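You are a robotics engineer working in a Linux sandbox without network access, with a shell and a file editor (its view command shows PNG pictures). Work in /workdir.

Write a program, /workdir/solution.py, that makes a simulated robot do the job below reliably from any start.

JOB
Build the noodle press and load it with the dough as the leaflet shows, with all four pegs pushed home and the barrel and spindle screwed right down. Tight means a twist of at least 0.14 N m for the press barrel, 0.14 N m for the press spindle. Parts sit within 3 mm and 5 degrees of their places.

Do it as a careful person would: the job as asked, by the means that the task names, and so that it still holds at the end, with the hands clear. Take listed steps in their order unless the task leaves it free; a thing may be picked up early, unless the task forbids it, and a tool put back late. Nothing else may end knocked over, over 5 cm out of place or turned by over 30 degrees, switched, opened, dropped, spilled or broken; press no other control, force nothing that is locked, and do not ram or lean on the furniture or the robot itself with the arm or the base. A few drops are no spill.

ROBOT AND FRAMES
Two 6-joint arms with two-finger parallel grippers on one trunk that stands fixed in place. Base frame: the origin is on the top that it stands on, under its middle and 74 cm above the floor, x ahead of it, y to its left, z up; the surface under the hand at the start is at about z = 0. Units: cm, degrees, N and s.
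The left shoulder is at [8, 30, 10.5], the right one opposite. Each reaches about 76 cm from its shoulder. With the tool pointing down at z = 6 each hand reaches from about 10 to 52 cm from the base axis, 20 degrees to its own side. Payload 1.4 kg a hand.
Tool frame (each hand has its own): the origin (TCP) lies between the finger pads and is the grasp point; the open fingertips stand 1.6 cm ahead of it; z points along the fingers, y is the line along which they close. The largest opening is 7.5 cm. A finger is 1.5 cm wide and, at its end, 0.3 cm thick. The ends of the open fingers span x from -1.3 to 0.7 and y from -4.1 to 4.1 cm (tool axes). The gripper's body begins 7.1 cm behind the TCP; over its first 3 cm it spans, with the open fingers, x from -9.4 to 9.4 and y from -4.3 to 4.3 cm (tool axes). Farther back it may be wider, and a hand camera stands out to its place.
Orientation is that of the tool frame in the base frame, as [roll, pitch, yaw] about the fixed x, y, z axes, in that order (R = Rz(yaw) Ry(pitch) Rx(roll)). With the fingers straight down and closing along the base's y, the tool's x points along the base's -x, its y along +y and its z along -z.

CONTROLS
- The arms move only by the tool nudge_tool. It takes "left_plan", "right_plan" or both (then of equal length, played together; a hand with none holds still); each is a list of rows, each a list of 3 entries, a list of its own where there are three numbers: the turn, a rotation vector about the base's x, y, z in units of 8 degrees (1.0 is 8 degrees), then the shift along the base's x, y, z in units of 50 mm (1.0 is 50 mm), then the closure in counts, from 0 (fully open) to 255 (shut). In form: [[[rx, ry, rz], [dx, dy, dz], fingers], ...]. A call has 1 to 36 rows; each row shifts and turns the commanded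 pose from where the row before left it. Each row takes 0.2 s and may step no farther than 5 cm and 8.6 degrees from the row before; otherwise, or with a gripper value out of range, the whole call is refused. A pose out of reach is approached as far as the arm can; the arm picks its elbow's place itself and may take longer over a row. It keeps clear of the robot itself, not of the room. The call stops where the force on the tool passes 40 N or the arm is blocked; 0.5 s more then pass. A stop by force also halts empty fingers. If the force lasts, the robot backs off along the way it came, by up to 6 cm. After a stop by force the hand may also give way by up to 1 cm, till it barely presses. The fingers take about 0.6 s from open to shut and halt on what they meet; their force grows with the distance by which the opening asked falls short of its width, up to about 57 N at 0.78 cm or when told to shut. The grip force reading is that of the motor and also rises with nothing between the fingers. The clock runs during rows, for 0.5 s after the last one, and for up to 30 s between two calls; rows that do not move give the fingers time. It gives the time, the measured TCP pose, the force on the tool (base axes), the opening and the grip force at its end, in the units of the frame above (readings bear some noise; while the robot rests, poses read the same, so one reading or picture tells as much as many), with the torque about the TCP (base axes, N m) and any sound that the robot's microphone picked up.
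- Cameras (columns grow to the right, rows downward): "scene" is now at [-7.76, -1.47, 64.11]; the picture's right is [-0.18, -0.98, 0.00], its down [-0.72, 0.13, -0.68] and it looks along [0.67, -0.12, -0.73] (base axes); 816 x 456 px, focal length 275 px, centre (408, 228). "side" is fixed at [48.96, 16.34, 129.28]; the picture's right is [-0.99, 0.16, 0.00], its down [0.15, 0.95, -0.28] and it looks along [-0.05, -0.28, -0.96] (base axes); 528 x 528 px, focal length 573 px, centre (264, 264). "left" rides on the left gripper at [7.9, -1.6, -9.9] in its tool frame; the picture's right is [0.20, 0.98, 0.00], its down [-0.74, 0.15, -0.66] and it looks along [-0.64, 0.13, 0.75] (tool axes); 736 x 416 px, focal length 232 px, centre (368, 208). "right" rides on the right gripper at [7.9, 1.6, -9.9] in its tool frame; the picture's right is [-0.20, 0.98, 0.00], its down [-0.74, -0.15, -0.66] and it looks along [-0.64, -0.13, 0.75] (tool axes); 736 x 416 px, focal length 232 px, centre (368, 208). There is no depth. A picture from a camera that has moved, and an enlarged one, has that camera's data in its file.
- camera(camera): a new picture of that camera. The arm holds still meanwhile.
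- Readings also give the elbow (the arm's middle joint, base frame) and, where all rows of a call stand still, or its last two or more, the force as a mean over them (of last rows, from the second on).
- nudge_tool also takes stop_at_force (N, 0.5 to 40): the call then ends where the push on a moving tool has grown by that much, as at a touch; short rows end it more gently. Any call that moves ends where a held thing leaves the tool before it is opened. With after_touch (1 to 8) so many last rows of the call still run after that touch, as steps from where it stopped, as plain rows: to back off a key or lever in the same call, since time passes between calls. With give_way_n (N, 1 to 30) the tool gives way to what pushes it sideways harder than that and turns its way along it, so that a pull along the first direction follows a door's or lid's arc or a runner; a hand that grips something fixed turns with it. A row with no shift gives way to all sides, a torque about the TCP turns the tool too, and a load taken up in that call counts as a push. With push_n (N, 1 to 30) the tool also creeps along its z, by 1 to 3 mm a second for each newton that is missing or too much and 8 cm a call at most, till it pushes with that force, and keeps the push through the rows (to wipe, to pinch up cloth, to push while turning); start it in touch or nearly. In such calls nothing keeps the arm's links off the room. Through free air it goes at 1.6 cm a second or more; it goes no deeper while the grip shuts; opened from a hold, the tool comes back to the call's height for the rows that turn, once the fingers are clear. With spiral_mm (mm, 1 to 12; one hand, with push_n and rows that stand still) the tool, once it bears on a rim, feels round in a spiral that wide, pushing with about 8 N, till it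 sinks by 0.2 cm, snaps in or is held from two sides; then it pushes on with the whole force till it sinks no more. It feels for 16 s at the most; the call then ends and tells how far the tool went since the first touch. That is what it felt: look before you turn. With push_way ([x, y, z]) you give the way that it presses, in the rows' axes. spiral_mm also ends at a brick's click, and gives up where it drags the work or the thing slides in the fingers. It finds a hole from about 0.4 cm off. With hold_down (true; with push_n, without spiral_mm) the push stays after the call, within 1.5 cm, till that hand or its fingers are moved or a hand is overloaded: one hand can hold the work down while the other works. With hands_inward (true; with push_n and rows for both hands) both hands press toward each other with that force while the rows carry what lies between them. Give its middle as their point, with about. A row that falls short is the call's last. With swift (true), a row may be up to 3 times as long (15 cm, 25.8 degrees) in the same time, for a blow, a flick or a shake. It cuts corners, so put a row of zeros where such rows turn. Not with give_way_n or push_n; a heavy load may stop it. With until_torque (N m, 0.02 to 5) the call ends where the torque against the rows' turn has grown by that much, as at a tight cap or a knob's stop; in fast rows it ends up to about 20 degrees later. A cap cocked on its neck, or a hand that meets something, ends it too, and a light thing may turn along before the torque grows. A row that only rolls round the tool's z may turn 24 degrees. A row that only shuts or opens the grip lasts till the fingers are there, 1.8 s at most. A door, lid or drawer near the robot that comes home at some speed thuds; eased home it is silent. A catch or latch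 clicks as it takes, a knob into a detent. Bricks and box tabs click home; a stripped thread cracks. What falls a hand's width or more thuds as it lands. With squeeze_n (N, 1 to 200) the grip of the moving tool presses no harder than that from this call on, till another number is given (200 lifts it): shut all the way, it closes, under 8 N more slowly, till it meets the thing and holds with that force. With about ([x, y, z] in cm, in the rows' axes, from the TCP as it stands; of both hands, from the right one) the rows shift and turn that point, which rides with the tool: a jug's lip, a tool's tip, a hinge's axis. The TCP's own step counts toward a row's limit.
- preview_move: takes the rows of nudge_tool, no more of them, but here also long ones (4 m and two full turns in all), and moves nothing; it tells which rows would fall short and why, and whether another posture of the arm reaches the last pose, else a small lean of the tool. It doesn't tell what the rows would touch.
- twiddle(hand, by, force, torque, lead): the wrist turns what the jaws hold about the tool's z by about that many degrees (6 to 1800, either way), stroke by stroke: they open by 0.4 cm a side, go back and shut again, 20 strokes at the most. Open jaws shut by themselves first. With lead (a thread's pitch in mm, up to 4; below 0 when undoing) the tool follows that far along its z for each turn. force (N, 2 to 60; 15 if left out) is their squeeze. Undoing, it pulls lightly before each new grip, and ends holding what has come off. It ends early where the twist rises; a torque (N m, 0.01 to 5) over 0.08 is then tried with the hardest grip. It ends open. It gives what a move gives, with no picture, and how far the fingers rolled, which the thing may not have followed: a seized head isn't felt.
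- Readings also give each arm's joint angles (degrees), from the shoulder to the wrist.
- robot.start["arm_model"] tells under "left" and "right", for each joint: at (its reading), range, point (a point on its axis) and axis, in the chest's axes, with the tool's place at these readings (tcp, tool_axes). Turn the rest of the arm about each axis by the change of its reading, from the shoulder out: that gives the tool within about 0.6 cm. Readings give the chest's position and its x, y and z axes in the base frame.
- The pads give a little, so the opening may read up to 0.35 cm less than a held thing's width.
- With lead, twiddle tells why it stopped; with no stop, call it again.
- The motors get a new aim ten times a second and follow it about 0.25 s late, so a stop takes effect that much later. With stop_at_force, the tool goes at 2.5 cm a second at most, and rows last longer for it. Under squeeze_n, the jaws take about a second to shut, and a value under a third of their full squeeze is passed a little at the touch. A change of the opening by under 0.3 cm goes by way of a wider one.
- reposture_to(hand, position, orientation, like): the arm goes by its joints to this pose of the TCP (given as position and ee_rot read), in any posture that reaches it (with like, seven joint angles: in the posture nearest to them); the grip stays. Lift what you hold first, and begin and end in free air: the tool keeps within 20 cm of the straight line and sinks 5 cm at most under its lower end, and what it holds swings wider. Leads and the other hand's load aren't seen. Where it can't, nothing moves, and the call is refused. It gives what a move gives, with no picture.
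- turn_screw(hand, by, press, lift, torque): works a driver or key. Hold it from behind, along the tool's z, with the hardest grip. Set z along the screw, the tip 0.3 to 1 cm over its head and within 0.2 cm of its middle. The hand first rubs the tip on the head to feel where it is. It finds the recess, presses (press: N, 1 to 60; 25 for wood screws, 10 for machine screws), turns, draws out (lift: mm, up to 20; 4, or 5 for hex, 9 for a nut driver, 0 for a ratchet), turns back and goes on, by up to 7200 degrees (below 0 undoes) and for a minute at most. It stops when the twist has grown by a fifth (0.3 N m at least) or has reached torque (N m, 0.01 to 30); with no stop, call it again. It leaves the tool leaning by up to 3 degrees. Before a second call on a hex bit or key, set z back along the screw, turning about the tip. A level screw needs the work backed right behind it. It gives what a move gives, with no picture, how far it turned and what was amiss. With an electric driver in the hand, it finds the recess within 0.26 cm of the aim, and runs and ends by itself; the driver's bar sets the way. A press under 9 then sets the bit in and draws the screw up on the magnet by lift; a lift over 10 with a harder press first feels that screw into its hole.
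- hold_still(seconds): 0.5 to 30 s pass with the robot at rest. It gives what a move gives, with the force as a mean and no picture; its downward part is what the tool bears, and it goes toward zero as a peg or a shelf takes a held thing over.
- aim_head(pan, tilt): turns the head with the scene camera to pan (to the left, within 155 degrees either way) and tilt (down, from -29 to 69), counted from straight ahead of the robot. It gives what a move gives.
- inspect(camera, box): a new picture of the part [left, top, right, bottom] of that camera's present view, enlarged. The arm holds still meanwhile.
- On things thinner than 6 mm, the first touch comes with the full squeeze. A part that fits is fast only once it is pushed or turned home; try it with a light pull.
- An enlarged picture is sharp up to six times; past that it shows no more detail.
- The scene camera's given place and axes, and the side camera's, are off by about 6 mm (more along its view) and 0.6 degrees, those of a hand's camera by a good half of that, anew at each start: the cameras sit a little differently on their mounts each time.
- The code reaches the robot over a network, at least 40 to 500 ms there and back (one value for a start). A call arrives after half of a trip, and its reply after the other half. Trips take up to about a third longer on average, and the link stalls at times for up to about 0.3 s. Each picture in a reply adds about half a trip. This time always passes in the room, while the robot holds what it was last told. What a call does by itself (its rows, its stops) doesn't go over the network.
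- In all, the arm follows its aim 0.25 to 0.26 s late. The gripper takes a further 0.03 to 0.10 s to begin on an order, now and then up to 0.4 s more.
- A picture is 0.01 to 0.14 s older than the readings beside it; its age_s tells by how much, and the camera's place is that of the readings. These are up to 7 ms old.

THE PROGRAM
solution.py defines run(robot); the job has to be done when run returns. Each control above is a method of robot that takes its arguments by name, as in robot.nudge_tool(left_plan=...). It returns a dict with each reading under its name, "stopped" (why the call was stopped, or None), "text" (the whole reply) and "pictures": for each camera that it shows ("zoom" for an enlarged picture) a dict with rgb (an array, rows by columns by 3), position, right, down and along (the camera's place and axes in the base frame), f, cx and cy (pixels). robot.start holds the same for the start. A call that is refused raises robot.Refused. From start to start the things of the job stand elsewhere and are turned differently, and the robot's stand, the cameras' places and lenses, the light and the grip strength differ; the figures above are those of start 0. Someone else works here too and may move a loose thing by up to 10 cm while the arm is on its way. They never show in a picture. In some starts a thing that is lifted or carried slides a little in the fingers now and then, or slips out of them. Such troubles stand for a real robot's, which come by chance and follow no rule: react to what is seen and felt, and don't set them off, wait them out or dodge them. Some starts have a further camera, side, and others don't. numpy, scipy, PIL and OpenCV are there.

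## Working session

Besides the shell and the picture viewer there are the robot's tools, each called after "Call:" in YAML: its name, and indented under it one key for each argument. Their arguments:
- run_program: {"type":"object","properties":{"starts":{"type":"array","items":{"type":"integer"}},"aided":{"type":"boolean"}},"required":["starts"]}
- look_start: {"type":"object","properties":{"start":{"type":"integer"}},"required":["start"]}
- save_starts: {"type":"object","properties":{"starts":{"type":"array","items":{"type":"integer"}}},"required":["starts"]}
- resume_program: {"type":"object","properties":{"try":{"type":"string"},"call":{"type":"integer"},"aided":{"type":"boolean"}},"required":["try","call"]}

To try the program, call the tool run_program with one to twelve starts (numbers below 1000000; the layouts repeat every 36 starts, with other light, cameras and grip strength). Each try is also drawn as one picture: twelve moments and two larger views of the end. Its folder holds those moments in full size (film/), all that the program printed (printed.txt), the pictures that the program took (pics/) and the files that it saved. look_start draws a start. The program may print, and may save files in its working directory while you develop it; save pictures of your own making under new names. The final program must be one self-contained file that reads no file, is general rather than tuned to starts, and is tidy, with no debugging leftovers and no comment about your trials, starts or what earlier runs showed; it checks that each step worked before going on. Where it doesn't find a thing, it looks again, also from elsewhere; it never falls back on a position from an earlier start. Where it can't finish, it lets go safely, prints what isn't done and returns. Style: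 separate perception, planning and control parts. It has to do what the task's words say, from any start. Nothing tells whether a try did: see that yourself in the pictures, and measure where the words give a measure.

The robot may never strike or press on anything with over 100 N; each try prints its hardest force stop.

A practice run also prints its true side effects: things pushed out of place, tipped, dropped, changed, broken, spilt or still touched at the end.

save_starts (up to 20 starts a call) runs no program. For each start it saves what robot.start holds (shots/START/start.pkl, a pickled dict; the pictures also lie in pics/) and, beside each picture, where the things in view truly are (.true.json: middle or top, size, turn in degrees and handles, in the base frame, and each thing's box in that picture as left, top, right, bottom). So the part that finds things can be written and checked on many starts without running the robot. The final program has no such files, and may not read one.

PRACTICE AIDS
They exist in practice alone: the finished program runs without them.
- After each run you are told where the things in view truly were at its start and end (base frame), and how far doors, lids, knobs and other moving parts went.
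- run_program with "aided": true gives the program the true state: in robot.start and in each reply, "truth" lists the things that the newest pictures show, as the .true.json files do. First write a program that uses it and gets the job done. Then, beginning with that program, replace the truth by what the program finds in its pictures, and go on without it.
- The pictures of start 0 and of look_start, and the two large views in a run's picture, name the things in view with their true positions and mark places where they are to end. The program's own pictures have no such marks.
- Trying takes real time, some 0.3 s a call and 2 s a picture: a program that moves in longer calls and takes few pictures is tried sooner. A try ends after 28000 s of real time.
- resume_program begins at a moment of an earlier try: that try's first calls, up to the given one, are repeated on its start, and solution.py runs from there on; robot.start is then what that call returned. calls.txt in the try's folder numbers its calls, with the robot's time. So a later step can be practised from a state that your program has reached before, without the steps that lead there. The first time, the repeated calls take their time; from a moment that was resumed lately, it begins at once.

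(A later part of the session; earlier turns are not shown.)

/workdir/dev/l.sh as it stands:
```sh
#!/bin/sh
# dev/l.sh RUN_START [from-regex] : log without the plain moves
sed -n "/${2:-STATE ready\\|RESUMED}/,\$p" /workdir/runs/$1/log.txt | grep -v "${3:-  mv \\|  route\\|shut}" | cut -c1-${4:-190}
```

Call:
run_program:
  starts: [3,5,6,9,11,13,14,17,18,20]

```text
start 3: the program ran to its end; ended at 1653 s after 731 calls; force stops 0; side effects: none; picture: runs/038_start3/film.png
truly, at the start (base frame, cm): press base middle [41.2, 19.3, 1.6], turned -141.0 degrees; press post middle [46.7, 54.5, 13.3], turned -88.0 degrees; press post middle [47.1, 45.6, 13.3], turned -88.0 degrees; steel bowl middle [46.7, -12.0, 2.7], turned -90.0 degrees; press bed middle [31.7, 47.5, 1.8], turned 150.0 degrees; noodle die middle [48.4, -0.9, 0.8], turned -37.0 degrees; rice dough middle [32.8, -37.4, 1.4], turned -135.0 degrees; press plunger middle [28.7, -1.4, 2.4], turned 99.0 degrees; press beam middle [22.5, 15.4, 1.0], turned -90.0 degrees; press peg middle [28.7, -17.8, 1.4], turned -90.0 degrees; press peg middle [31.2, -26.9, 1.4], turned 146.0 degrees; press peg middle [12.6, -12.9, 0.9], turned 81.0 degrees; press peg middle [22.7, -35.1, 0.9], turned 39.0 degrees; press barrel middle [35.1, -15.3, 3.6], turned 37.0 degrees; press spindle middle [44.9, -26.7, 4.4], turned -26.0 degrees; fittings tray middle [37.2, -17.5, 1.6], turned -90.0 degrees
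truly, at the end (base frame, cm): press base middle [36.4, 8.9, 1.6], turned -81.0 degrees; press post middle [37.6, 1.0, 13.4], turned -81.0 degrees; press post middle [35.1, 16.8, 13.4], turned -82.0 degrees; steel bowl middle [36.3, 8.9, 5.0], turned -82.0 degrees; press bed middle [36.3, 8.9, 10.1], turned 98.0 degrees; rice dough middle [36.2, 8.9, 13.7], turned -160.0 degrees; press plunger middle [36.4, 9.0, 17.5], turned 139.0 degrees; press beam middle [36.4, 8.9, 22.4], turned -82.0 degrees; press peg middle [35.1, 16.9, 11.5], turned -81.0 degrees; press peg middle [37.6, 0.9, 24.3], turned 99.0 degrees; press peg middle [35.1, 16.9, 24.3], turned -81.0 degrees; press peg middle [37.6, 1.0, 11.5], turned 99.0 degrees; press barrel middle [36.3, 8.9, 13.7], turned 66.0 degrees; press spindle middle [36.4, 8.9, 24.2], turned 99.0 degrees; frame tray middle [35.9, 49.6, 1.4], turned -88.0 degrees; red napkin middle [23.2, -65.8, 1.7], its own corners [[16.4, -57.9, 0.1], [16.1, -73.2, 0.1], [29.9, -70.7, 0.1], [28.1, -56.9, 0.3]], 28% lying open
DONE

start 5: the program ran to its end; ended at 1656 s after 691 calls; force stops 0; side effects: none; picture: runs/038_start5/film.png
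truly, at the start (base frame, cm): press base middle [32.8, 12.5, 1.6], turned 124.0 degrees; press post middle [52.2, 52.2, 13.3], turned -96.0 degrees; press post middle [51.2, 43.3, 13.3], turned -96.0 degrees; steel bowl middle [46.7, -12.0, 2.7], turned -90.0 degrees; press bed middle [42.3, 48.8, 1.8], turned -96.0 degrees; noodle die middle [57.8, 18.2, 0.8], turned 78.0 degrees; rice dough middle [31.1, -34.5, 1.4], turned 87.0 degrees; press plunger middle [15.1, 6.8, 2.4], turned 98.0 degrees; press beam middle [33.3, 49.8, 1.5], turned -96.0 degrees; press peg middle [28.3, -12.6, 1.4], turned 167.0 degrees; press peg middle [28.7, -23.7, 1.4], turned 90.0 degrees; press peg middle [11.4, -12.3, 0.9], turned 77.0 degrees; press peg middle [23.8, -23.5, 1.4], turned -103.0 degrees; press barrel middle [35.7, -17.5, 3.6], turned -90.0 degrees; press spindle middle [42.3, -32.9, 3.9], turned -111.0 degrees; fittings tray middle [37.2, -17.5, 1.6], turned -90.0 degrees
truly, at the end (base frame, cm): press base middle [33.7, 10.4, 1.6], turned 103.0 degrees; press post middle [35.6, 2.6, 13.4], turned -77.0 degrees; press post middle [31.9, 18.2, 13.4], turned -77.0 degrees; steel bowl middle [33.7, 10.3, 5.0], turned -32.0 degrees; press bed middle [33.7, 10.4, 10.1], turned -77.0 degrees; noodle die middle [33.7, 10.4, 11.6], turned 137.0 degrees; rice dough middle [33.7, 10.3, 13.7], turned -174.0 degrees; press plunger middle [33.8, 10.4, 17.5], turned -142.0 degrees; press beam middle [33.7, 10.4, 22.4], turned 103.0 degrees; press peg middle [35.6, 2.5, 24.3], turned 103.0 degrees; press peg middle [35.6, 2.5, 11.5], turned 103.0 degrees; press peg middle [31.9, 18.2, 24.3], turned -77.0 degrees; press peg middle [31.9, 18.2, 11.5], turned -77.0 degrees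; press barrel middle [33.7, 10.4, 13.7], turned -157.0 degrees; press spindle middle [33.7, 10.4, 24.2], turned -75.0 degrees; frame tray middle [40.8, 48.9, 1.4], turned -96.0 degrees
DONE

start 6: the program ran to its end; ended at 1712 s after 801 calls; force stops 0; side effects: none; picture: runs/038_start6/film.png
truly, at the start (base frame, cm): press base middle [50.1, 1.9, 1.6], turned -5.0 degrees; press post middle [45.5, 32.7, 13.3], turned -99.0 degrees; press post middle [44.0, 23.9, 13.3], turned -99.0 degrees; steel bowl middle [46.7, -32.0, 2.7], turned -90.0 degrees; press bed middle [35.4, 29.9, 1.8], turned -99.0 degrees; noodle die middle [36.9, -21.4, 0.8], turned 58.0 degrees; rice dough middle [39.8, -56.9, 1.4], turned 19.0 degrees; press plunger middle [28.3, -11.4, 2.4], turned -138.0 degrees; press beam middle [18.5, 1.9, 1.0], turned -10.0 degrees; press peg middle [28.7, -37.8, 1.4], turned -90.0 degrees; press peg middle [25.0, -45.6, 1.4], turned -61.0 degrees; press peg middle [22.6, -31.9, 1.4], turned 88.0 degrees; press peg middle [14.0, -42.1, 0.9], turned 105.0 degrees; press barrel middle [34.6, -41.5, 3.6], turned -97.0 degrees; press spindle middle [41.6, -49.2, 4.4], turned -41.0 degrees; frame tray middle [33.9, 30.1, 1.4], turned -99.0 degrees
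truly, at the end (base frame, cm): press base middle [32.8, -3.7, 1.6], turned 85.0 degrees; press post middle [32.0, -11.6, 13.4], turned -96.0 degrees; press post middle [33.5, 4.3, 13.4], turned -96.0 degrees; steel bowl middle [32.7, -3.7, 5.0], turned -8.0 degrees; press bed middle [32.8, -3.6, 10.1], turned -96.0 degrees; noodle die middle [32.7, -3.6, 11.6], turned -14.0 degrees; rice dough middle [32.7, -3.6, 13.7], turned 47.0 degrees; press plunger middle [32.6, -3.6, 17.5], turned 69.0 degrees; press beam middle [32.8, -3.6, 22.4], turned 84.0 degrees; press peg middle [32.0, -11.7, 11.5], turned 85.0 degrees; press peg middle [33.5, 4.4, 11.5], turned -96.0 degrees; press peg middle [33.6, 4.4, 24.3], turned -96.0 degrees; press peg middle [32.0, -11.7, 24.3], turned 85.0 degrees; press barrel middle [32.8, -3.6, 13.7], turned -134.0 degrees; press spindle middle [32.8, -3.6, 24.2], turned 91.0 degrees; fittings tray middle [37.2, -37.5, 1.6], turned -90.0 degrees
DONE

start 9: the program ran to its end; ended at 1434 s after 655 calls; force stops 0; side effects: none; picture: runs/038_start9/film.png
truly, at the start (base frame, cm): press base middle [40.0, 15.5, 1.6], turned 43.0 degrees; press post middle [51.6, 47.4, 13.3], turned -105.0 degrees; press post middle [49.3, 38.7, 13.3], turned -105.0 degrees; steel bowl middle [48.0, -14.6, 2.7], turned -4.0 degrees; press bed middle [41.3, 45.6, 1.8], turned -105.0 degrees; noodle die middle [34.5, -31.6, 1.3], turned 176.0 degrees; rice dough middle [40.7, -33.2, 1.9], turned -52.0 degrees; press plunger middle [17.7, -32.2, 2.4], turned -143.0 degrees; press beam middle [32.6, 47.9, 1.5], turned -105.0 degrees; press peg middle [28.7, -22.8, 1.4], turned -90.0 degrees; press peg middle [28.7, -33.0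, 1.4], turned -168.0 degrees; press peg middle [10.9, -13.6, 0.9], turned 23.0 degrees; press peg middle [22.8, -24.3, 1.4], turned -156.0 degrees; press barrel middle [35.7, -22.5, 3.6], turned -90.0 degrees; press spindle middle [43.8, -24.7, 4.4], turned 86.0 degrees; fittings tray middle [37.2, -22.5, 1.6], turned -90.0 degrees
truly, at the end (base frame, cm): press base middle [34.0, 5.0, 1.6], turned 88.0 degrees; press post middle [34.3, 13.0, 13.4], turned -93.0 degrees; press post middle [33.6, -3.0, 13.4], turned -92.0 degrees; steel bowl middle [33.9, 5.0, 5.0], turned 29.0 degrees; press bed middle [34.0, 5.0, 10.1], turned -93.0 degrees; noodle die middle [33.9, 5.0, 11.6], turned 134.0 degrees; rice dough middle [34.0, 5.1, 13.7], turned -23.0 degrees; press plunger middle [34.0, 5.0, 17.5], turned -50.0 degrees; press beam middle [34.0, 5.0, 22.4], turned 87.0 degrees; press peg middle [33.6, -3.0, 11.5], turned 87.0 degrees; press peg middle [33.6, -3.0, 24.3], turned 88.0 degrees; press peg middle [34.4, 13.0, 24.3], turned -93.0 degrees; press peg middle [34.4, 13.0, 11.5], turned -93.0 degrees; press barrel middle [34.0, 5.0, 13.7], turned -171.0 degrees; press spindle middle [43.2, -21.7, 1.7], turned 90.0 degrees; frame tray middle [39.8, 46.0, 1.4], turned -105.0 degrees
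  raise Stuck(str(trouble))
<run_path>.Stuck: no arm can take the spindle and bring it to its place

start 11: the program ran to its end; ended at 1584 s after 703 calls; force stops 0; side effects: none; picture: runs/038_start11/film.png
truly, at the start (base frame, cm): press base middle [33.2, 16.3, 1.6], turned -178.0 degrees; press post middle [46.4, 60.6, 13.3], turned -86.0 degrees; press post middle [47.0, 51.6, 13.3], turned -86.0 degrees; steel bowl middle [46.7, -7.0, 2.7], turned -90.0 degrees; press bed middle [30.6, 58.6, 1.8], turned 28.0 degrees; noodle die middle [12.9, -2.6, 0.8], turned -116.0 degrees; rice dough middle [38.3, -32.3, 1.4], turned -169.0 degrees; press plunger middle [30.3, -2.9, 2.9], turned 129.0 degrees; press beam middle [34.0, 31.7, 1.0], turned -4.0 degrees; press peg middle [28.7, -12.8, 1.4], turned -90.0 degrees; press peg middle [26.7, -20.9, 1.4], turned 144.0 degrees; press peg middle [22.9, -10.9, 1.4], turned -136.0 degrees; press peg middle [9.1, -15.2, 0.9], turned -133.0 degrees; press barrel middle [34.3, -15.7, 3.6], turned 42.0 degrees; press spindle middle [44.3, -30.5, 3.9], turned 95.0 degrees; fittings tray middle [37.2, -12.5, 1.6], turned -90.0 degrees
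truly, at the end (base frame, cm): press base middle [36.4, 15.7, 1.6], turned 109.0 degrees; press post middle [39.0, 8.1, 13.4], turned -72.0 degrees; press post middle [33.9, 23.3, 13.4], turned -71.0 degrees; steel bowl middle [36.4, 15.7, 5.0], turned -82.0 degrees; press bed middle [36.4, 15.7, 10.1], turned -72.0 degrees; noodle die middle [36.5, 15.7, 11.6], turned 1.0 degrees; rice dough middle [36.5, 15.7, 13.7], turned 169.0 degrees; press plunger middle [36.4, 15.8, 17.5], turned 167.0 degrees; press beam middle [36.4, 15.7, 22.4], turned -72.0 degrees; press peg middle [33.9, 23.4, 11.5], turned -71.0 degrees; press peg middle [33.8, 23.4, 24.3], turned -70.0 degrees; press peg middle [39.0, 8.1, 11.5], turned 109.0 degrees; press peg middle [38.9, 8.0, 24.3], turned 108.0 degrees; press barrel middle [36.4, 15.7, 13.7], turned 114.0 degrees; press spindle middle [36.4, 15.7, 24.2], turned -72.0 degrees; red napkin middle [23.2, -60.8, 1.7], its own corners [[16.4, -52.9, 0.1], [16.1, -68.2, 0.1], [29.9, -65.7, 0.1], [28.1, -51.9, 0.3]], 28% lying open
DONE

start 13: the program did not end by itself; ended at 1140 s after 617 calls; force stops 0; side effects: none; picture: runs/038_start13/film.png
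truly, at the start (base frame, cm): press base middle [35.8, -9.7, 1.6], turned 164.0 degrees; press post middle [47.5, 25.6, 13.3], turned -91.0 degrees; press post middle [47.4, 16.6, 13.3], turned -91.0 degrees; steel bowl middle [27.1, -27.3, 2.2], turned -56.0 degrees; press bed middle [38.0, 21.2, 1.8], turned -91.0 degrees; noodle die middle [45.5, -23.5, 0.8], turned 179.0 degrees; rice dough middle [34.2, -65.4, 1.4], turned 11.0 degrees; press plunger middle [44.2, -30.7, 2.4], turned 179.0 degrees; press beam middle [29.0, 21.3, 1.5], turned -91.0 degrees; press peg middle [29.7, -51.3, 1.4], turned 34.0 degrees; press peg middle [29.9, -58.1, 1.4], turned 145.0 degrees; press peg middle [10.1, -44.9, 0.9], turned -37.0 degrees; press peg middle [15.0, -63.8, 0.9], turned 121.0 degrees; press barrel middle [35.7, -47.5, 3.6], turned -90.0 degrees; press spindle middle [48.6, -66.9, 3.9], turned 114.0 degrees; frame tray middle [36.5, 21.2, 1.4], turned -91.0 degrees
truly, at the end (base frame, cm): press base middle [36.5, -6.2, 1.6], turned 82.0 degrees; press post middle [37.6, 1.7, 13.4], turned -98.0 degrees; press post middle [35.4, -14.2, 13.4], turned -98.0 degrees; steel bowl middle [36.5, -6.3, 5.0], turned -31.0 degrees; press bed middle [36.5, -6.3, 10.1], turned -98.0 degrees; noodle die middle [36.5, -6.3, 11.6], turned 132.0 degrees; rice dough middle [36.5, -6.2, 13.7], turned 89.0 degrees; press plunger middle [36.5, -6.2, 17.5], turned 141.0 degrees; press beam middle [36.6, -6.2, 22.4], turned -98.0 degrees; press peg middle [35.3, -14.2, 11.5], turned 82.0 degrees; press peg middle [37.7, 1.7, 24.3], turned -98.0 degrees; press peg middle [37.7, 1.7, 11.5], turned -98.0 degrees; press peg middle [35.5, -14.2, 24.3], turned 82.0 degrees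; press barrel middle [36.5, -6.3, 13.7], turned -6.0 degrees; press spindle middle [48.6, -66.9, 3.9], turned 114.0 degrees; blue napkin middle [42.2, -95.8, 1.5], its own corners [[39.3, -86.8, 2.6], [34.8, -102.7, 0.1], [49.2, -100.4, 0.1], [49.4, -86.1, 0.1]], 29% lying open

start 14: the program ran to its end; ended at 1684 s after 741 calls; force stops 0; side effects: none; picture: runs/038_start14/film.png
truly, at the start (base frame, cm): press base middle [35.6, -9.9, 1.6], turned 52.0 degrees; press post middle [47.9, 30.5, 13.3], turned -94.0 degrees; press post middle [47.3, 21.5, 13.3], turned -94.0 degrees; steel bowl middle [47.7, -30.3, 2.7], turned 8.0 degrees; press bed middle [38.1, 26.6, 1.8], turned -94.0 degrees; noodle die middle [13.1, -14.1, 0.8], turned 94.0 degrees; rice dough middle [41.1, -59.5, 1.4], turned 92.0 degrees; press plunger middle [18.5, -2.9, 2.4], turned 63.0 degrees; press beam middle [19.7, 10.8, 1.0], turned 164.0 degrees; press peg middle [28.7, -37.8, 1.4], turned -90.0 degrees; press peg middle [31.2, -46.4, 1.4], turned -156.0 degrees; press peg middle [11.5, -37.4, 0.9], turned 2.0 degrees; press peg middle [35.2, -59.9, 0.9], turned 123.0 degrees; press barrel middle [35.7, -37.5, 3.6], turned -90.0 degrees; press spindle middle [46.9, -51.5, 3.9], turned -24.0 degrees; frame tray middle [36.6, 26.7, 1.4], turned -94.0 degrees
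truly, at the end (base frame, cm): press base middle [36.8, -4.1, 1.6], turned 74.0 degrees; press post middle [39.1, 3.5, 13.4], turned -107.0 degrees; press post middle [34.6, -11.8, 13.4], turned -106.0 degrees; steel bowl middle [36.8, -4.1, 5.0], turned 70.0 degrees; press bed middle [36.8, -4.1, 10.1], turned -107.0 degrees; noodle die middle [36.9, -4.1, 11.6], turned 170.0 degrees; rice dough middle [36.9, -3.9, 13.7], turned 126.0 degrees; press plunger middle [36.8, -4.1, 17.5], turned 153.0 degrees; press beam middle [36.8, -4.1, 22.4], turned 74.0 degrees; press peg middle [34.5, -11.9, 11.5], turned 74.0 degrees; press peg middle [39.1, 3.6, 11.5], turned -107.0 degrees; press peg middle [39.1, 3.7, 24.3], turned -107.0 degrees; press peg middle [34.6, -11.9, 24.3], turned 74.0 degrees; press barrel middle [36.8, -4.1, 13.7], turned -153.0 degrees; press spindle middle [36.8, -4.1, 24.2], turned 77.0 degrees; fittings tray middle [37.2, -37.5, 1.6], turned -90.0 degrees
DONE

start 17: the program ran to its end; ended at 1179 s after 624 calls; force stops 0; side effects: none; picture: runs/038_start17/film.png
truly, at the start (base frame, cm): press base middle [58.5, -12.7, 1.6], turned 15.0 degrees; press post middle [48.6, 27.6, 13.3], turned -72.0 degrees; press post middle [51.4, 19.0, 13.3], turned -72.0 degrees; steel bowl middle [22.7, -9.1, 2.2], turned -145.0 degrees; press bed middle [41.0, 20.4, 1.8], turned -72.0 degrees; noodle die middle [43.5, -43.2, 1.3], turned 116.0 degrees; rice dough middle [34.2, -58.2, 1.9], turned 151.0 degrees; press plunger middle [51.0, -50.9, 2.9], turned -85.0 degrees; press beam middle [32.4, 17.6, 1.5], turned -72.0 degrees; press peg middle [28.7, -47.8, 1.4], turned -90.0 degrees; press peg middle [39.5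, -68.3, 0.9], turned 73.0 degrees; press peg middle [23.7, -47.8, 1.4], turned -90.0 degrees; press peg middle [14.5, -58.2, 0.9], turned -4.0 degrees; press barrel middle [34.0, -46.3, 3.6], turned -156.0 degrees; press spindle middle [43.4, -59.2, 2.1], turned 176.0 degrees; frame tray middle [39.6, 19.9, 1.4], turned -72.0 degrees
truly, at the end (base frame, cm): press base middle [37.5, -10.7, 1.6], turned 77.0 degrees; press post middle [39.3, -3.0, 13.4], turned -104.0 degrees; press post middle [35.7, -18.5, 13.4], turned -103.0 degrees; steel bowl middle [37.5, -10.7, 5.0], turned -147.0 degrees; press bed middle [37.5, -10.7, 10.1], turned -103.0 degrees; noodle die middle [37.5, -10.7, 11.6], turned 171.0 degrees; rice dough middle [37.3, -10.7, 13.7], turned 163.0 degrees; press plunger middle [37.4, -10.7, 17.5], turned -90.0 degrees; press beam middle [37.5, -10.8, 22.4], turned -103.0 degrees; press peg middle [39.4, -3.0, 24.3], turned -103.0 degrees; press peg middle [35.7, -18.6, 24.3], turned 77.0 degrees; press peg middle [35.7, -18.6, 11.5], turned 77.0 degrees; press peg middle [39.4, -2.9, 11.5], turned -103.0 degrees; press barrel middle [37.5, -10.7, 13.7], turned 163.0 degrees; press spindle middle [43.4, -59.3, 2.1], turned 176.0 degrees; fittings tray middle [37.2, -47.5, 1.6], turned -90.0 degrees
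  raise Stuck(str(trouble))
<run_path>.Stuck: no arm can take the spindle and bring it to its place

start 18: the program ran to its end; ended at 433 s after 254 calls; force stops 0; side effects: none; picture: runs/038_start18/film.png
truly, at the start (base frame, cm): press base middle [40.2, 3.6, 1.6], turned 176.0 degrees; press post middle [47.2, 37.3, 13.3], turned -104.0 degrees; press post middle [45.1, 28.6, 13.3], turned -104.0 degrees; steel bowl middle [41.7, -27.0, 2.7], turned -90.0 degrees; press bed middle [36.9, 35.2, 1.8], turned -104.0 degrees; noodle die middle [10.5, 10.5, 0.8], turned 122.0 degrees; rice dough middle [34.2, -53.4, 1.4], turned -120.0 degrees; press plunger middle [14.2, -8.5, 2.4], turned -179.0 degrees; press beam middle [28.2, 37.3, 1.5], turned -104.0 degrees; press peg middle [22.3, -35.4, 1.4], turned -156.0 degrees; press peg middle [25.2, -50.2, 0.9], turned 115.0 degrees; press peg middle [21.4, -40.8, 1.4], turned 46.0 degrees; press peg middle [13.3, -43.5, 0.9], turned 50.0 degrees; press barrel middle [29.1, -31.6, 3.6], turned 12.0 degrees; press spindle middle [40.7, -43.1, 4.4], turned -119.0 degrees; frame tray middle [35.5, 35.6, 1.4], turned -104.0 degrees
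truly, at the end (base frame, cm): press base middle [34.3, -3.4, 1.6], turned -97.0 degrees; press post middle [33.4, -11.3, 13.4], turned -97.0 degrees; press post middle [35.2, 4.6, 13.4], turned -96.0 degrees; steel bowl middle [34.3, -3.4, 5.0], turned -49.0 degrees; press bed middle [34.3, -3.3, 10.1], turned -96.0 degrees; noodle die middle [10.5, 10.5, 0.8], turned 122.0 degrees; rice dough middle [34.2, -53.4, 1.4], turned -120.0 degrees; press plunger middle [14.2, -8.5, 2.4], turned -179.0 degrees; press beam middle [28.2, 37.3, 1.5], turned -104.0 degrees; press peg middle [22.3, -35.4, 1.4], turned -157.0 degrees; press peg middle [25.2, -50.2, 0.9], turned 115.0 degrees; press peg middle [21.4, -40.8, 1.4], turned 46.0 degrees; press peg middle [13.3, -43.5, 0.9], turned 50.0 degrees; press barrel middle [29.1, -31.6, 3.6], turned 12.0 degrees; press spindle middle [40.7, -43.1, 4.4], turned -119.0 degrees; fittings tray middle [32.2, -32.5, 1.6], turned -90.0 degrees
t
    raise Stuck(str(trouble))
<run_path>.Stuck: no arm can take the peg and bring it to its place

start 20: the program ran to its end; ended at 1558 s after 750 calls; force stops 0; side effects: none; picture: runs/038_start20/film.png
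truly, at the start (base frame, cm): press base middle [48.5, -11.0, 1.6], turned 174.0 degrees; press post middle [52.7, 15.8, 13.3], turned -104.0 degrees; press post middle [50.6, 7.1, 13.3], turned -104.0 degrees; steel bowl middle [46.7, -42.0, 2.7], turned -90.0 degrees; press bed middle [42.4, 13.7, 1.8], turned -104.0 degrees; noodle die middle [22.1, -9.4, 0.8], turned 2.0 degrees; rice dough middle [31.2, -62.3, 1.4], turned -141.0 degrees; press plunger middle [46.1, -22.7, 2.4], turned 29.0 degrees; press beam middle [33.7, 15.8, 1.5], turned -104.0 degrees; press peg middle [28.7, -47.8, 1.4], turned -90.0 degrees; press peg middle [23.9, -54.0, 1.4], turned -122.0 degrees; press peg middle [14.4, -41.0, 0.9], turned -21.0 degrees; press peg middle [7.5, -53.7, 0.9], turned 76.0 degrees; press barrel middle [37.1, -45.7, 3.6], turned -36.0 degrees; press spindle middle [45.0, -58.9, 4.4], turned -47.0 degrees; frame tray middle [41.0, 14.0, 1.4], turned -104.0 degrees
truly, at the end (base frame, cm): press base middle [34.2, -11.9, 1.6], turned -108.0 degrees; press post middle [31.8, -19.5, 13.4], turned -108.0 degrees; press post middle [36.7, -4.3, 13.4], turned -108.0 degrees; steel bowl middle [34.2, -11.9, 5.0], turned -9.0 degrees; press bed middle [34.2, -11.9, 10.1], turned -108.0 degrees; noodle die middle [34.3, -11.9, 11.6], turned 1.0 degrees; rice dough middle [34.0, -11.8, 13.7], turned -70.0 degrees; press plunger middle [34.1, -11.9, 17.5], turned -26.0 degrees; press beam middle [34.2, -11.9, 22.4], turned -108.0 degrees; press peg middle [31.7, -19.5, 11.5], turned 72.0 degrees; press peg middle [36.8, -4.1, 11.5], turned -109.0 degrees; press peg middle [31.7, -19.5, 24.3], turned 71.0 degrees; press peg middle [36.7, -4.2, 24.3], turned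 -107.0 degrees; press barrel middle [34.2, -11.9, 13.7], turned -69.0 degrees; press spindle middle [34.2, -11.9, 24.2], turned 20.0 degrees; fittings tray middle [37.2, -47.5, 1.6], turned -90.0 degrees
DONE
```

```bash
cd /workdir; for s in 3 5 6 9 11 13 14 17 18 20; do echo "== $s $(grep STATE runs/038_start$s/log.txt | tail -1)"; grep "MISHAP\|STOPPED\|WIGGLE\|PUSHED.*False" runs/038_start$s/log.txt | grep -v "torque" | cut -c1-170; done; tail -5 runs/038_start13/printed.txt; tail -12 runs/038_start13/log.txt | cut -c1-200
```

```text
== 3 #729 t1645 STATE t13 real 1724
#80 t196  WIGGLE first post 0.70 dist 0.82
#101 t242  WIGGLE second post 0.73 dist 0.98
#158 t360 MISHAP Mishap the peg is not where it was approach < pick < make < take_for < fit_part < do_step < insist
#251 t558  WIGGLE die -0.60 dist 0.36
#252 t560  PUSHED die False dist 0.38
#261 t583  WIGGLE die -0.56 dist 0.35
#262 t585  PUSHED die False dist 0.37
#270 t606  WIGGLE die -0.58 dist 0.38
#271 t608  PUSHED die False dist 0.39
#279 t628  WIGGLE die -0.58 dist 0.38
#280 t630  PUSHED die False dist 0.38
#281 t632 MISHAP Mishap the die does not go in insert < fit_part < do_step < insist
== 5 #689 t1647 STATE t13 real 1705
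#514 t1170 MISHAP Mishap the part has left the fingers send < follow < go < travel < put_down < make < take_for < fit_part < do_step < insist
#515 t1171 STOPPED stopped in row 1 (right hand): the held thing left the tool; the commanded pose is now the measured one
#515 t1171 MISHAP Mishap stopped in row 1 (right hand): the held thing left the tool; the commanded pose is now the measured one send < follow < trace < slide < clear_han
#582 t1340  WIGGLE spindle 2.09 dist 2.12
== 6 #799 t1704 STATE t13 real 1718
#51 t133 MISHAP Mishap the beam is not where it was approach < pick < make < place_base < insist
#102 t239 STOPPED stopped in row 33 (left hand): the held thing left the tool; the commanded pose is now the measured one
#103 t241 MISHAP Mishap stopped in row 33 (left hand): the held thing left the tool; the commanded pose is now the measured one send < follow < trace < carry_base < place
#347 t720  WIGGLE die -0.60 dist 0.07
#569 t1155  WIGGLE beam 3.30 dist 3.28
#690 t1437  WIGGLE spindle 2.08 dist 2.18
== 9 #606 t1346 STATE t12 real 1450
#144 t314 MISHAP Mishap the peg is not where it was approach < pick < make < take_for < fit_part < do_step < insist
#422 t923  WIGGLE dough 3.12 dist 3.16
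#492 t1085  WIGGLE beam 3.30 dist 3.23
#620 t1376 MISHAP Mishap the part has left the fingers send < follow < trace < slide < pick < make < take_for < fit_part < do_step < insist
#621 t1377 STOPPED stopped in row 1 (right hand): the held thing left the tool; the commanded pose is now the measured one
#621 t1377 MISHAP Mishap stopped in row 1 (right hand): the held thing left the tool; the commanded pose is now the measured one send < follow < trace < slide < clear_han
#638 t1409 STOPPED stopped in row 10 (right hand): the held thing left the tool; the commanded pose is now the measured one
#639 t1412 MISHAP Mishap stopped in row 10 (right hand): the held thing left the tool; the commanded pose is now the measured one send < follow < go < travel < insert < f
#648 t1419 MISHAP Stuck no arm can take the spindle and bring it to its place next_move < move_to_seat < take_for < fit_part < do_step < insist
#655 t1419 MISHAP Stuck no arm can take the spindle and bring it to its place next_move < move_to_seat < take_for < fit_part < do_step < insist
== 11 #701 t1576 STATE t13 real 1623
#80 t184  WIGGLE first post 0.78 dist 0.62
#573 t1242  WIGGLE spindle 2.04 dist 2.18
== 13 #602 t1122 STATE t12 real 1113
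#95 t219  WIGGLE second post 0.70 dist 0.85
#606 t1129 MISHAP Mishap the spindle is not as it was approach < pick < make < take_for < fit_part < do_step < insist
== 14 #739 t1675 STATE t13 real 1697
#73 t195  WIGGLE first post 0.89 dist 0.96
#96 t246  WIGGLE second post 0.70 dist 0.95
#127 t314  WIGGLE bowl -0.59 dist 0.29
#437 t976 STOPPED stopped in row 11 (left hand): the held thing left the tool; the commanded pose is now the measured one
#438 t979 MISHAP Mishap stopped in row 11 (left hand): the held thing left the tool; the commanded pose is now the measured one send < follow < go < travel < insert < fit
#505 t1113  WIGGLE beam 3.30 dist 3.41
== 17 #594 t1156 STATE t12 real 1146
#73 t168  WIGGLE first post 0.70 dist 0.51
#95 t211  WIGGLE second post 0.94 dist 1.95
#96 t212  PUSHED second post False dist 1.96
#104 t229  WIGGLE second post 0.70 dist 0.80
#594 t1156 MISHAP Stuck no arm can take the spindle and bring it to its place next_move < move_to_seat < take_for < fit_part < do_step < insist
#603 t1162 MISHAP Stuck no arm can take the spindle and bring it to its place next_move < move_to_seat < take_for < fit_part < do_step < insist
#610 t1162 MISHAP Stuck no arm can take the spindle and bring it to its place next_move < move_to_seat < take_for < fit_part < do_step < insist
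#617 t1162 MISHAP Stuck no arm can take the spindle and bring it to its place next_move < move_to_seat < take_for < fit_part < do_step < insist
#624 t1162 MISHAP Stuck no arm can take the spindle and bring it to its place next_move < move_to_seat < take_for < fit_part < do_step < insist
== 18 #180 t346 STATE s03 real 507
#47 t108 STOPPED stopped in row 18 (left hand): the held thing left the tool; the commanded pose is now the measured one
#48 t110 MISHAP Mishap stopped in row 18 (left hand): the held thing left the tool; the commanded pose is now the measured one send < follow < trace < carry_base < place_
#119 t239  WIGGLE second post 0.76 dist 0.94
#190 t369 MISHAP Mishap the fingers shut to 0.0 cm on the peg pick < make < take_for < fit_part < do_step < insist
#205 t387 MISHAP Mishap the peg is not where it was approach < pick < make < take_for < fit_part < do_step < insist
#232 t425 MISHAP Mishap the fingers shut to 0.0 cm on the peg pick < make < take_for < fit_part < do_step < insist
#244 t430 MISHAP Stuck no arm can take the peg and bring it to its place next_move < move_to_seat < take_for < fit_part < do_step < insist
#254 t430 MISHAP Stuck no arm can take the peg and bring it to its place next_move < move_to_seat < take_for < fit_part < do_step < insist
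== 20 #748 t1551 STATE t13 real 1672
#53 t129 STOPPED stopped in row 5 (right hand): the held thing left the tool; the commanded pose is now the measured one
#54 t132 MISHAP Mishap stopped in row 5 (right hand): the held thing left the tool; the commanded pose is now the measured one send < follow < trace < slide < pick < carr
#103 t225  WIGGLE first post 0.84 dist 1.05
#125 t272  WIGGLE second post 0.70 dist 0.69
#485 t985  WIGGLE beam 3.30 dist 3.38
#554 t1120 MISHAP Mishap the fingers shut to 2.0 cm on the peg pick < make < take_for < fit_part < do_step < insist
#633 t1279  WIGGLE spindle 2.06 dist 2.29
#602 t1122    route 3 cpu 0.2
#603 t1126    mv l free (28.34 43.63 34.61 y-154.5 t128.9) miss [0.25 -0.28 -0.11 | 0.1 -0.2 0.1] F [-0.5, -0.9, -0.2] M [-0.02, -0.02, -0.01] op 7.46 
#604 t1129    mv r free (47.22 -63.04 9.68 y113.7 t125.6) miss [0.17 -0.09 0.05 | -0.1 -0.3 -0.1] F [0.5, -0.2, -0.2] M [-0.04, 0.04, -0.02] op 4.80 
#606 t1129   LOOK k0606 right True q mera=0.72 sure=0.62 tool [0.00 0.01 -0.05 | 0.3 0.1 0.0] spindle[-0.21 -0.31 -0.00 | -0.3 0.3 85.8]  cpu 0.3
#606 t1129 MISHAP Mishap the spindle is not as it was approach < pick < make < take_for < fit_part < do_step < insist
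#607 t1131    mv r free (47.29 -63.17 10.93 y113.6 t125.8) miss [0.07 -0.14 -0.20 | -0.3 0.1 -0.3] F [-0.1, -0.2, -0.2] M [-0.04, 0.01, 0.01] op 4.80 
#608 t1134    mv r free (28.79 -42.43 33.21 y148.5 t134.0) miss [0.04 -0.19 -0.04 | -0.1 -0.2 -0.3] F [-0.2, 0.3, -0.3] M [-0.01, -0.02, -0.03] op 4.80 
#615 t1134   REVIEW missing [] cpu 0.4
#615 t1134   FOUND [] cpu 0.0
#615 t1134  PLAN right spindle (48.61 -67.23 -0.05 y-160.1 t0.4) cost 0.6 grip 9 tool tilt 54 head 20 put None cpu 0.0
#615 t1134    route 3 cpu 0.3
#616 t1140    mv r free (44.74 -68.99 9.98 y-159.3 t125.9) miss [0.20 -0.35 0.34 | -0.4 -0.2 -0.4] F [0.5, 0.9, 0.1] M [-0.02, 0.02, -0.01] op 4.80 
```

```bash
cd /workdir; cat runs/038_start13/printed.txt | tail; tail -3 runs/038_start13/calls.txt | cut -c1-300; ls -la runs/038_start13 | grep -v "k0\|st_"; dmesg 2>/dev/null | tail -5; cat /sys/fs/cgroup/memory.events /sys/fs/cgroup/memory.max /sys/fs/cgroup/memory.peak 2>/dev/null; echo; dev/l.sh 038_start18 "STATE s03" | cut -c1-200
```

```text
615 1135.1 s inspect
616 1139.6 s nudge_tool
617 1139.7 s camera
total 9640
drwxr-xr-x  4 agent agent    4096 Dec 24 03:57 .
drwxr-xr-x 60 agent agent    4096 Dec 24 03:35 ..
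-rw-r--r--  1 agent agent   13591 Jan  1  1970 calls.txt
drwxr-xr-x  2 agent agent    4096 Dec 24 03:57 film
-rw-r--r--  1 agent agent 1310381 Jan  1  1970 film.png
-rw-r--r--  1 agent agent     420 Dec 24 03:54 lenses.pkl
-rw-r--r--  1 agent agent   70947 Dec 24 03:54 log.txt
drwxr-xr-x  2 agent agent   12288 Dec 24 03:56 pics
-rw-r--r--  1 agent agent       0 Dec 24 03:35 printed.txt
-rw-r--r--  1 agent agent  162742 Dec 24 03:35 solution.py
-rw-r--r--  1 agent agent  428728 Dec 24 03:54 v0615.jpg

#180 t346 STATE s03 real 507
#180 t346  PLAN right peg (11.99 -61.06 0.01 y-176.9 t0.0) cost 5.2 grip 1 tool tilt 0 head -177 put (20.00 -56.00 0.00 y0.0 t0.0) cpu 2.0
#184 t359   LOOK k0184 right True q mera=0.61 sure=0.48 tool [0.27 -0.63 0.45 | -1.3 0.2 -0.2] peg[-0.00 -0.79 -0.02 | 0.1 0.0 -2.4]  cpu 0.3
#202 t377   REVIEW missing [] cpu 0.5
#202 t377   FOUND [] cpu 0.0
#202 t377  PLAN right peg (11.99 -61.85 -0.01 y-179.3 t0.1) cost 5.2 grip 0 tool tilt 15 head -180 put (20.00 -56.00 0.00 y0.0 t0.0) cpu 2.0
#205 t387   LOOK k0205 right False q mera=0.64 sure=0.42 tool [0.09 -0.40 0.10 | -0.3 -0.1 -0.0] peg[0.00 0.00 0.00 | 0.0 0.0 0.0]  cpu 0.2
#205 t387 MISHAP Mishap the peg is not where it was approach < pick < make < take_for < fit_part < do_step < insist
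#217 t395   REVIEW missing ['peg'] cpu 0.4
#217 t395   FOUND [] cpu 5.4
#220 t407   CHECK k0220 first lower peg q mera=0.70 sure=0.60 sure=0.61 [0.30 -1.74 -1.47 | -0.2 -3.0 2.6] (-9.50 -1.74 9.08 y2.6 t3.0) False
#220 t407  PLAN right peg (33.99 -13.14 9.17 y86.4 t2.8) cost 13.1 grip 12 tool tilt 49 head 11 put (16.50 14.00 0.00 y100.0 t0.0) cpu 0.5
#223 t412   LOOK k0223 right True q mera=0.73 sure=0.63 tool [0.05 -0.13 -0.28 | -0.0 -0.2 -0.0] peg[-0.34 0.11 -0.02 | -0.1 0.0 -1.4]  cpu 0.2
#226 t414   LOOK k0226 right True q mera=0.74 sure=0.65 tool [0.00 -0.02 -0.02 | -0.0 -0.1 0.0] peg[0.07 0.02 -0.02 | -0.0 0.0 -0.4]  cpu 0.2
#244 t430   REVIEW missing [] cpu 0.5
#244 t430   FOUND [] cpu 0.0
#244 t430 MISHAP Stuck no arm can take the peg and bring it to its place next_move < move_to_seat < take_for < fit_part < do_step < insist
#254 t430   REVIEW missing [] cpu 0.5
#254 t430   FOUND [] cpu 0.0
#254 t430 MISHAP Stuck no arm can take the peg and bring it to its place next_move < move_to_seat < take_for < fit_part < do_step < insist
#254 t430 Traceback (most recent call last):
  File "solution.py", line 3260, in run
    job.assemble(); job.withdraw(); log('DONE'); print('DONE')
    ~~~~~~~~~~~~^^
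  File "solution.py", line 3120, in assemble
    self.insist(self.do_step, self.steps_left[0])
    ~~~~~~~~~~~^^^^^^^^^^^^^^^^^^^^^^^^^^^^^^^^^^
  File "solution.py", line 3074, in insist
    raise Stuck(str(trouble))
<run_path>.Stuck: no arm can take the peg and bring it to its place
```

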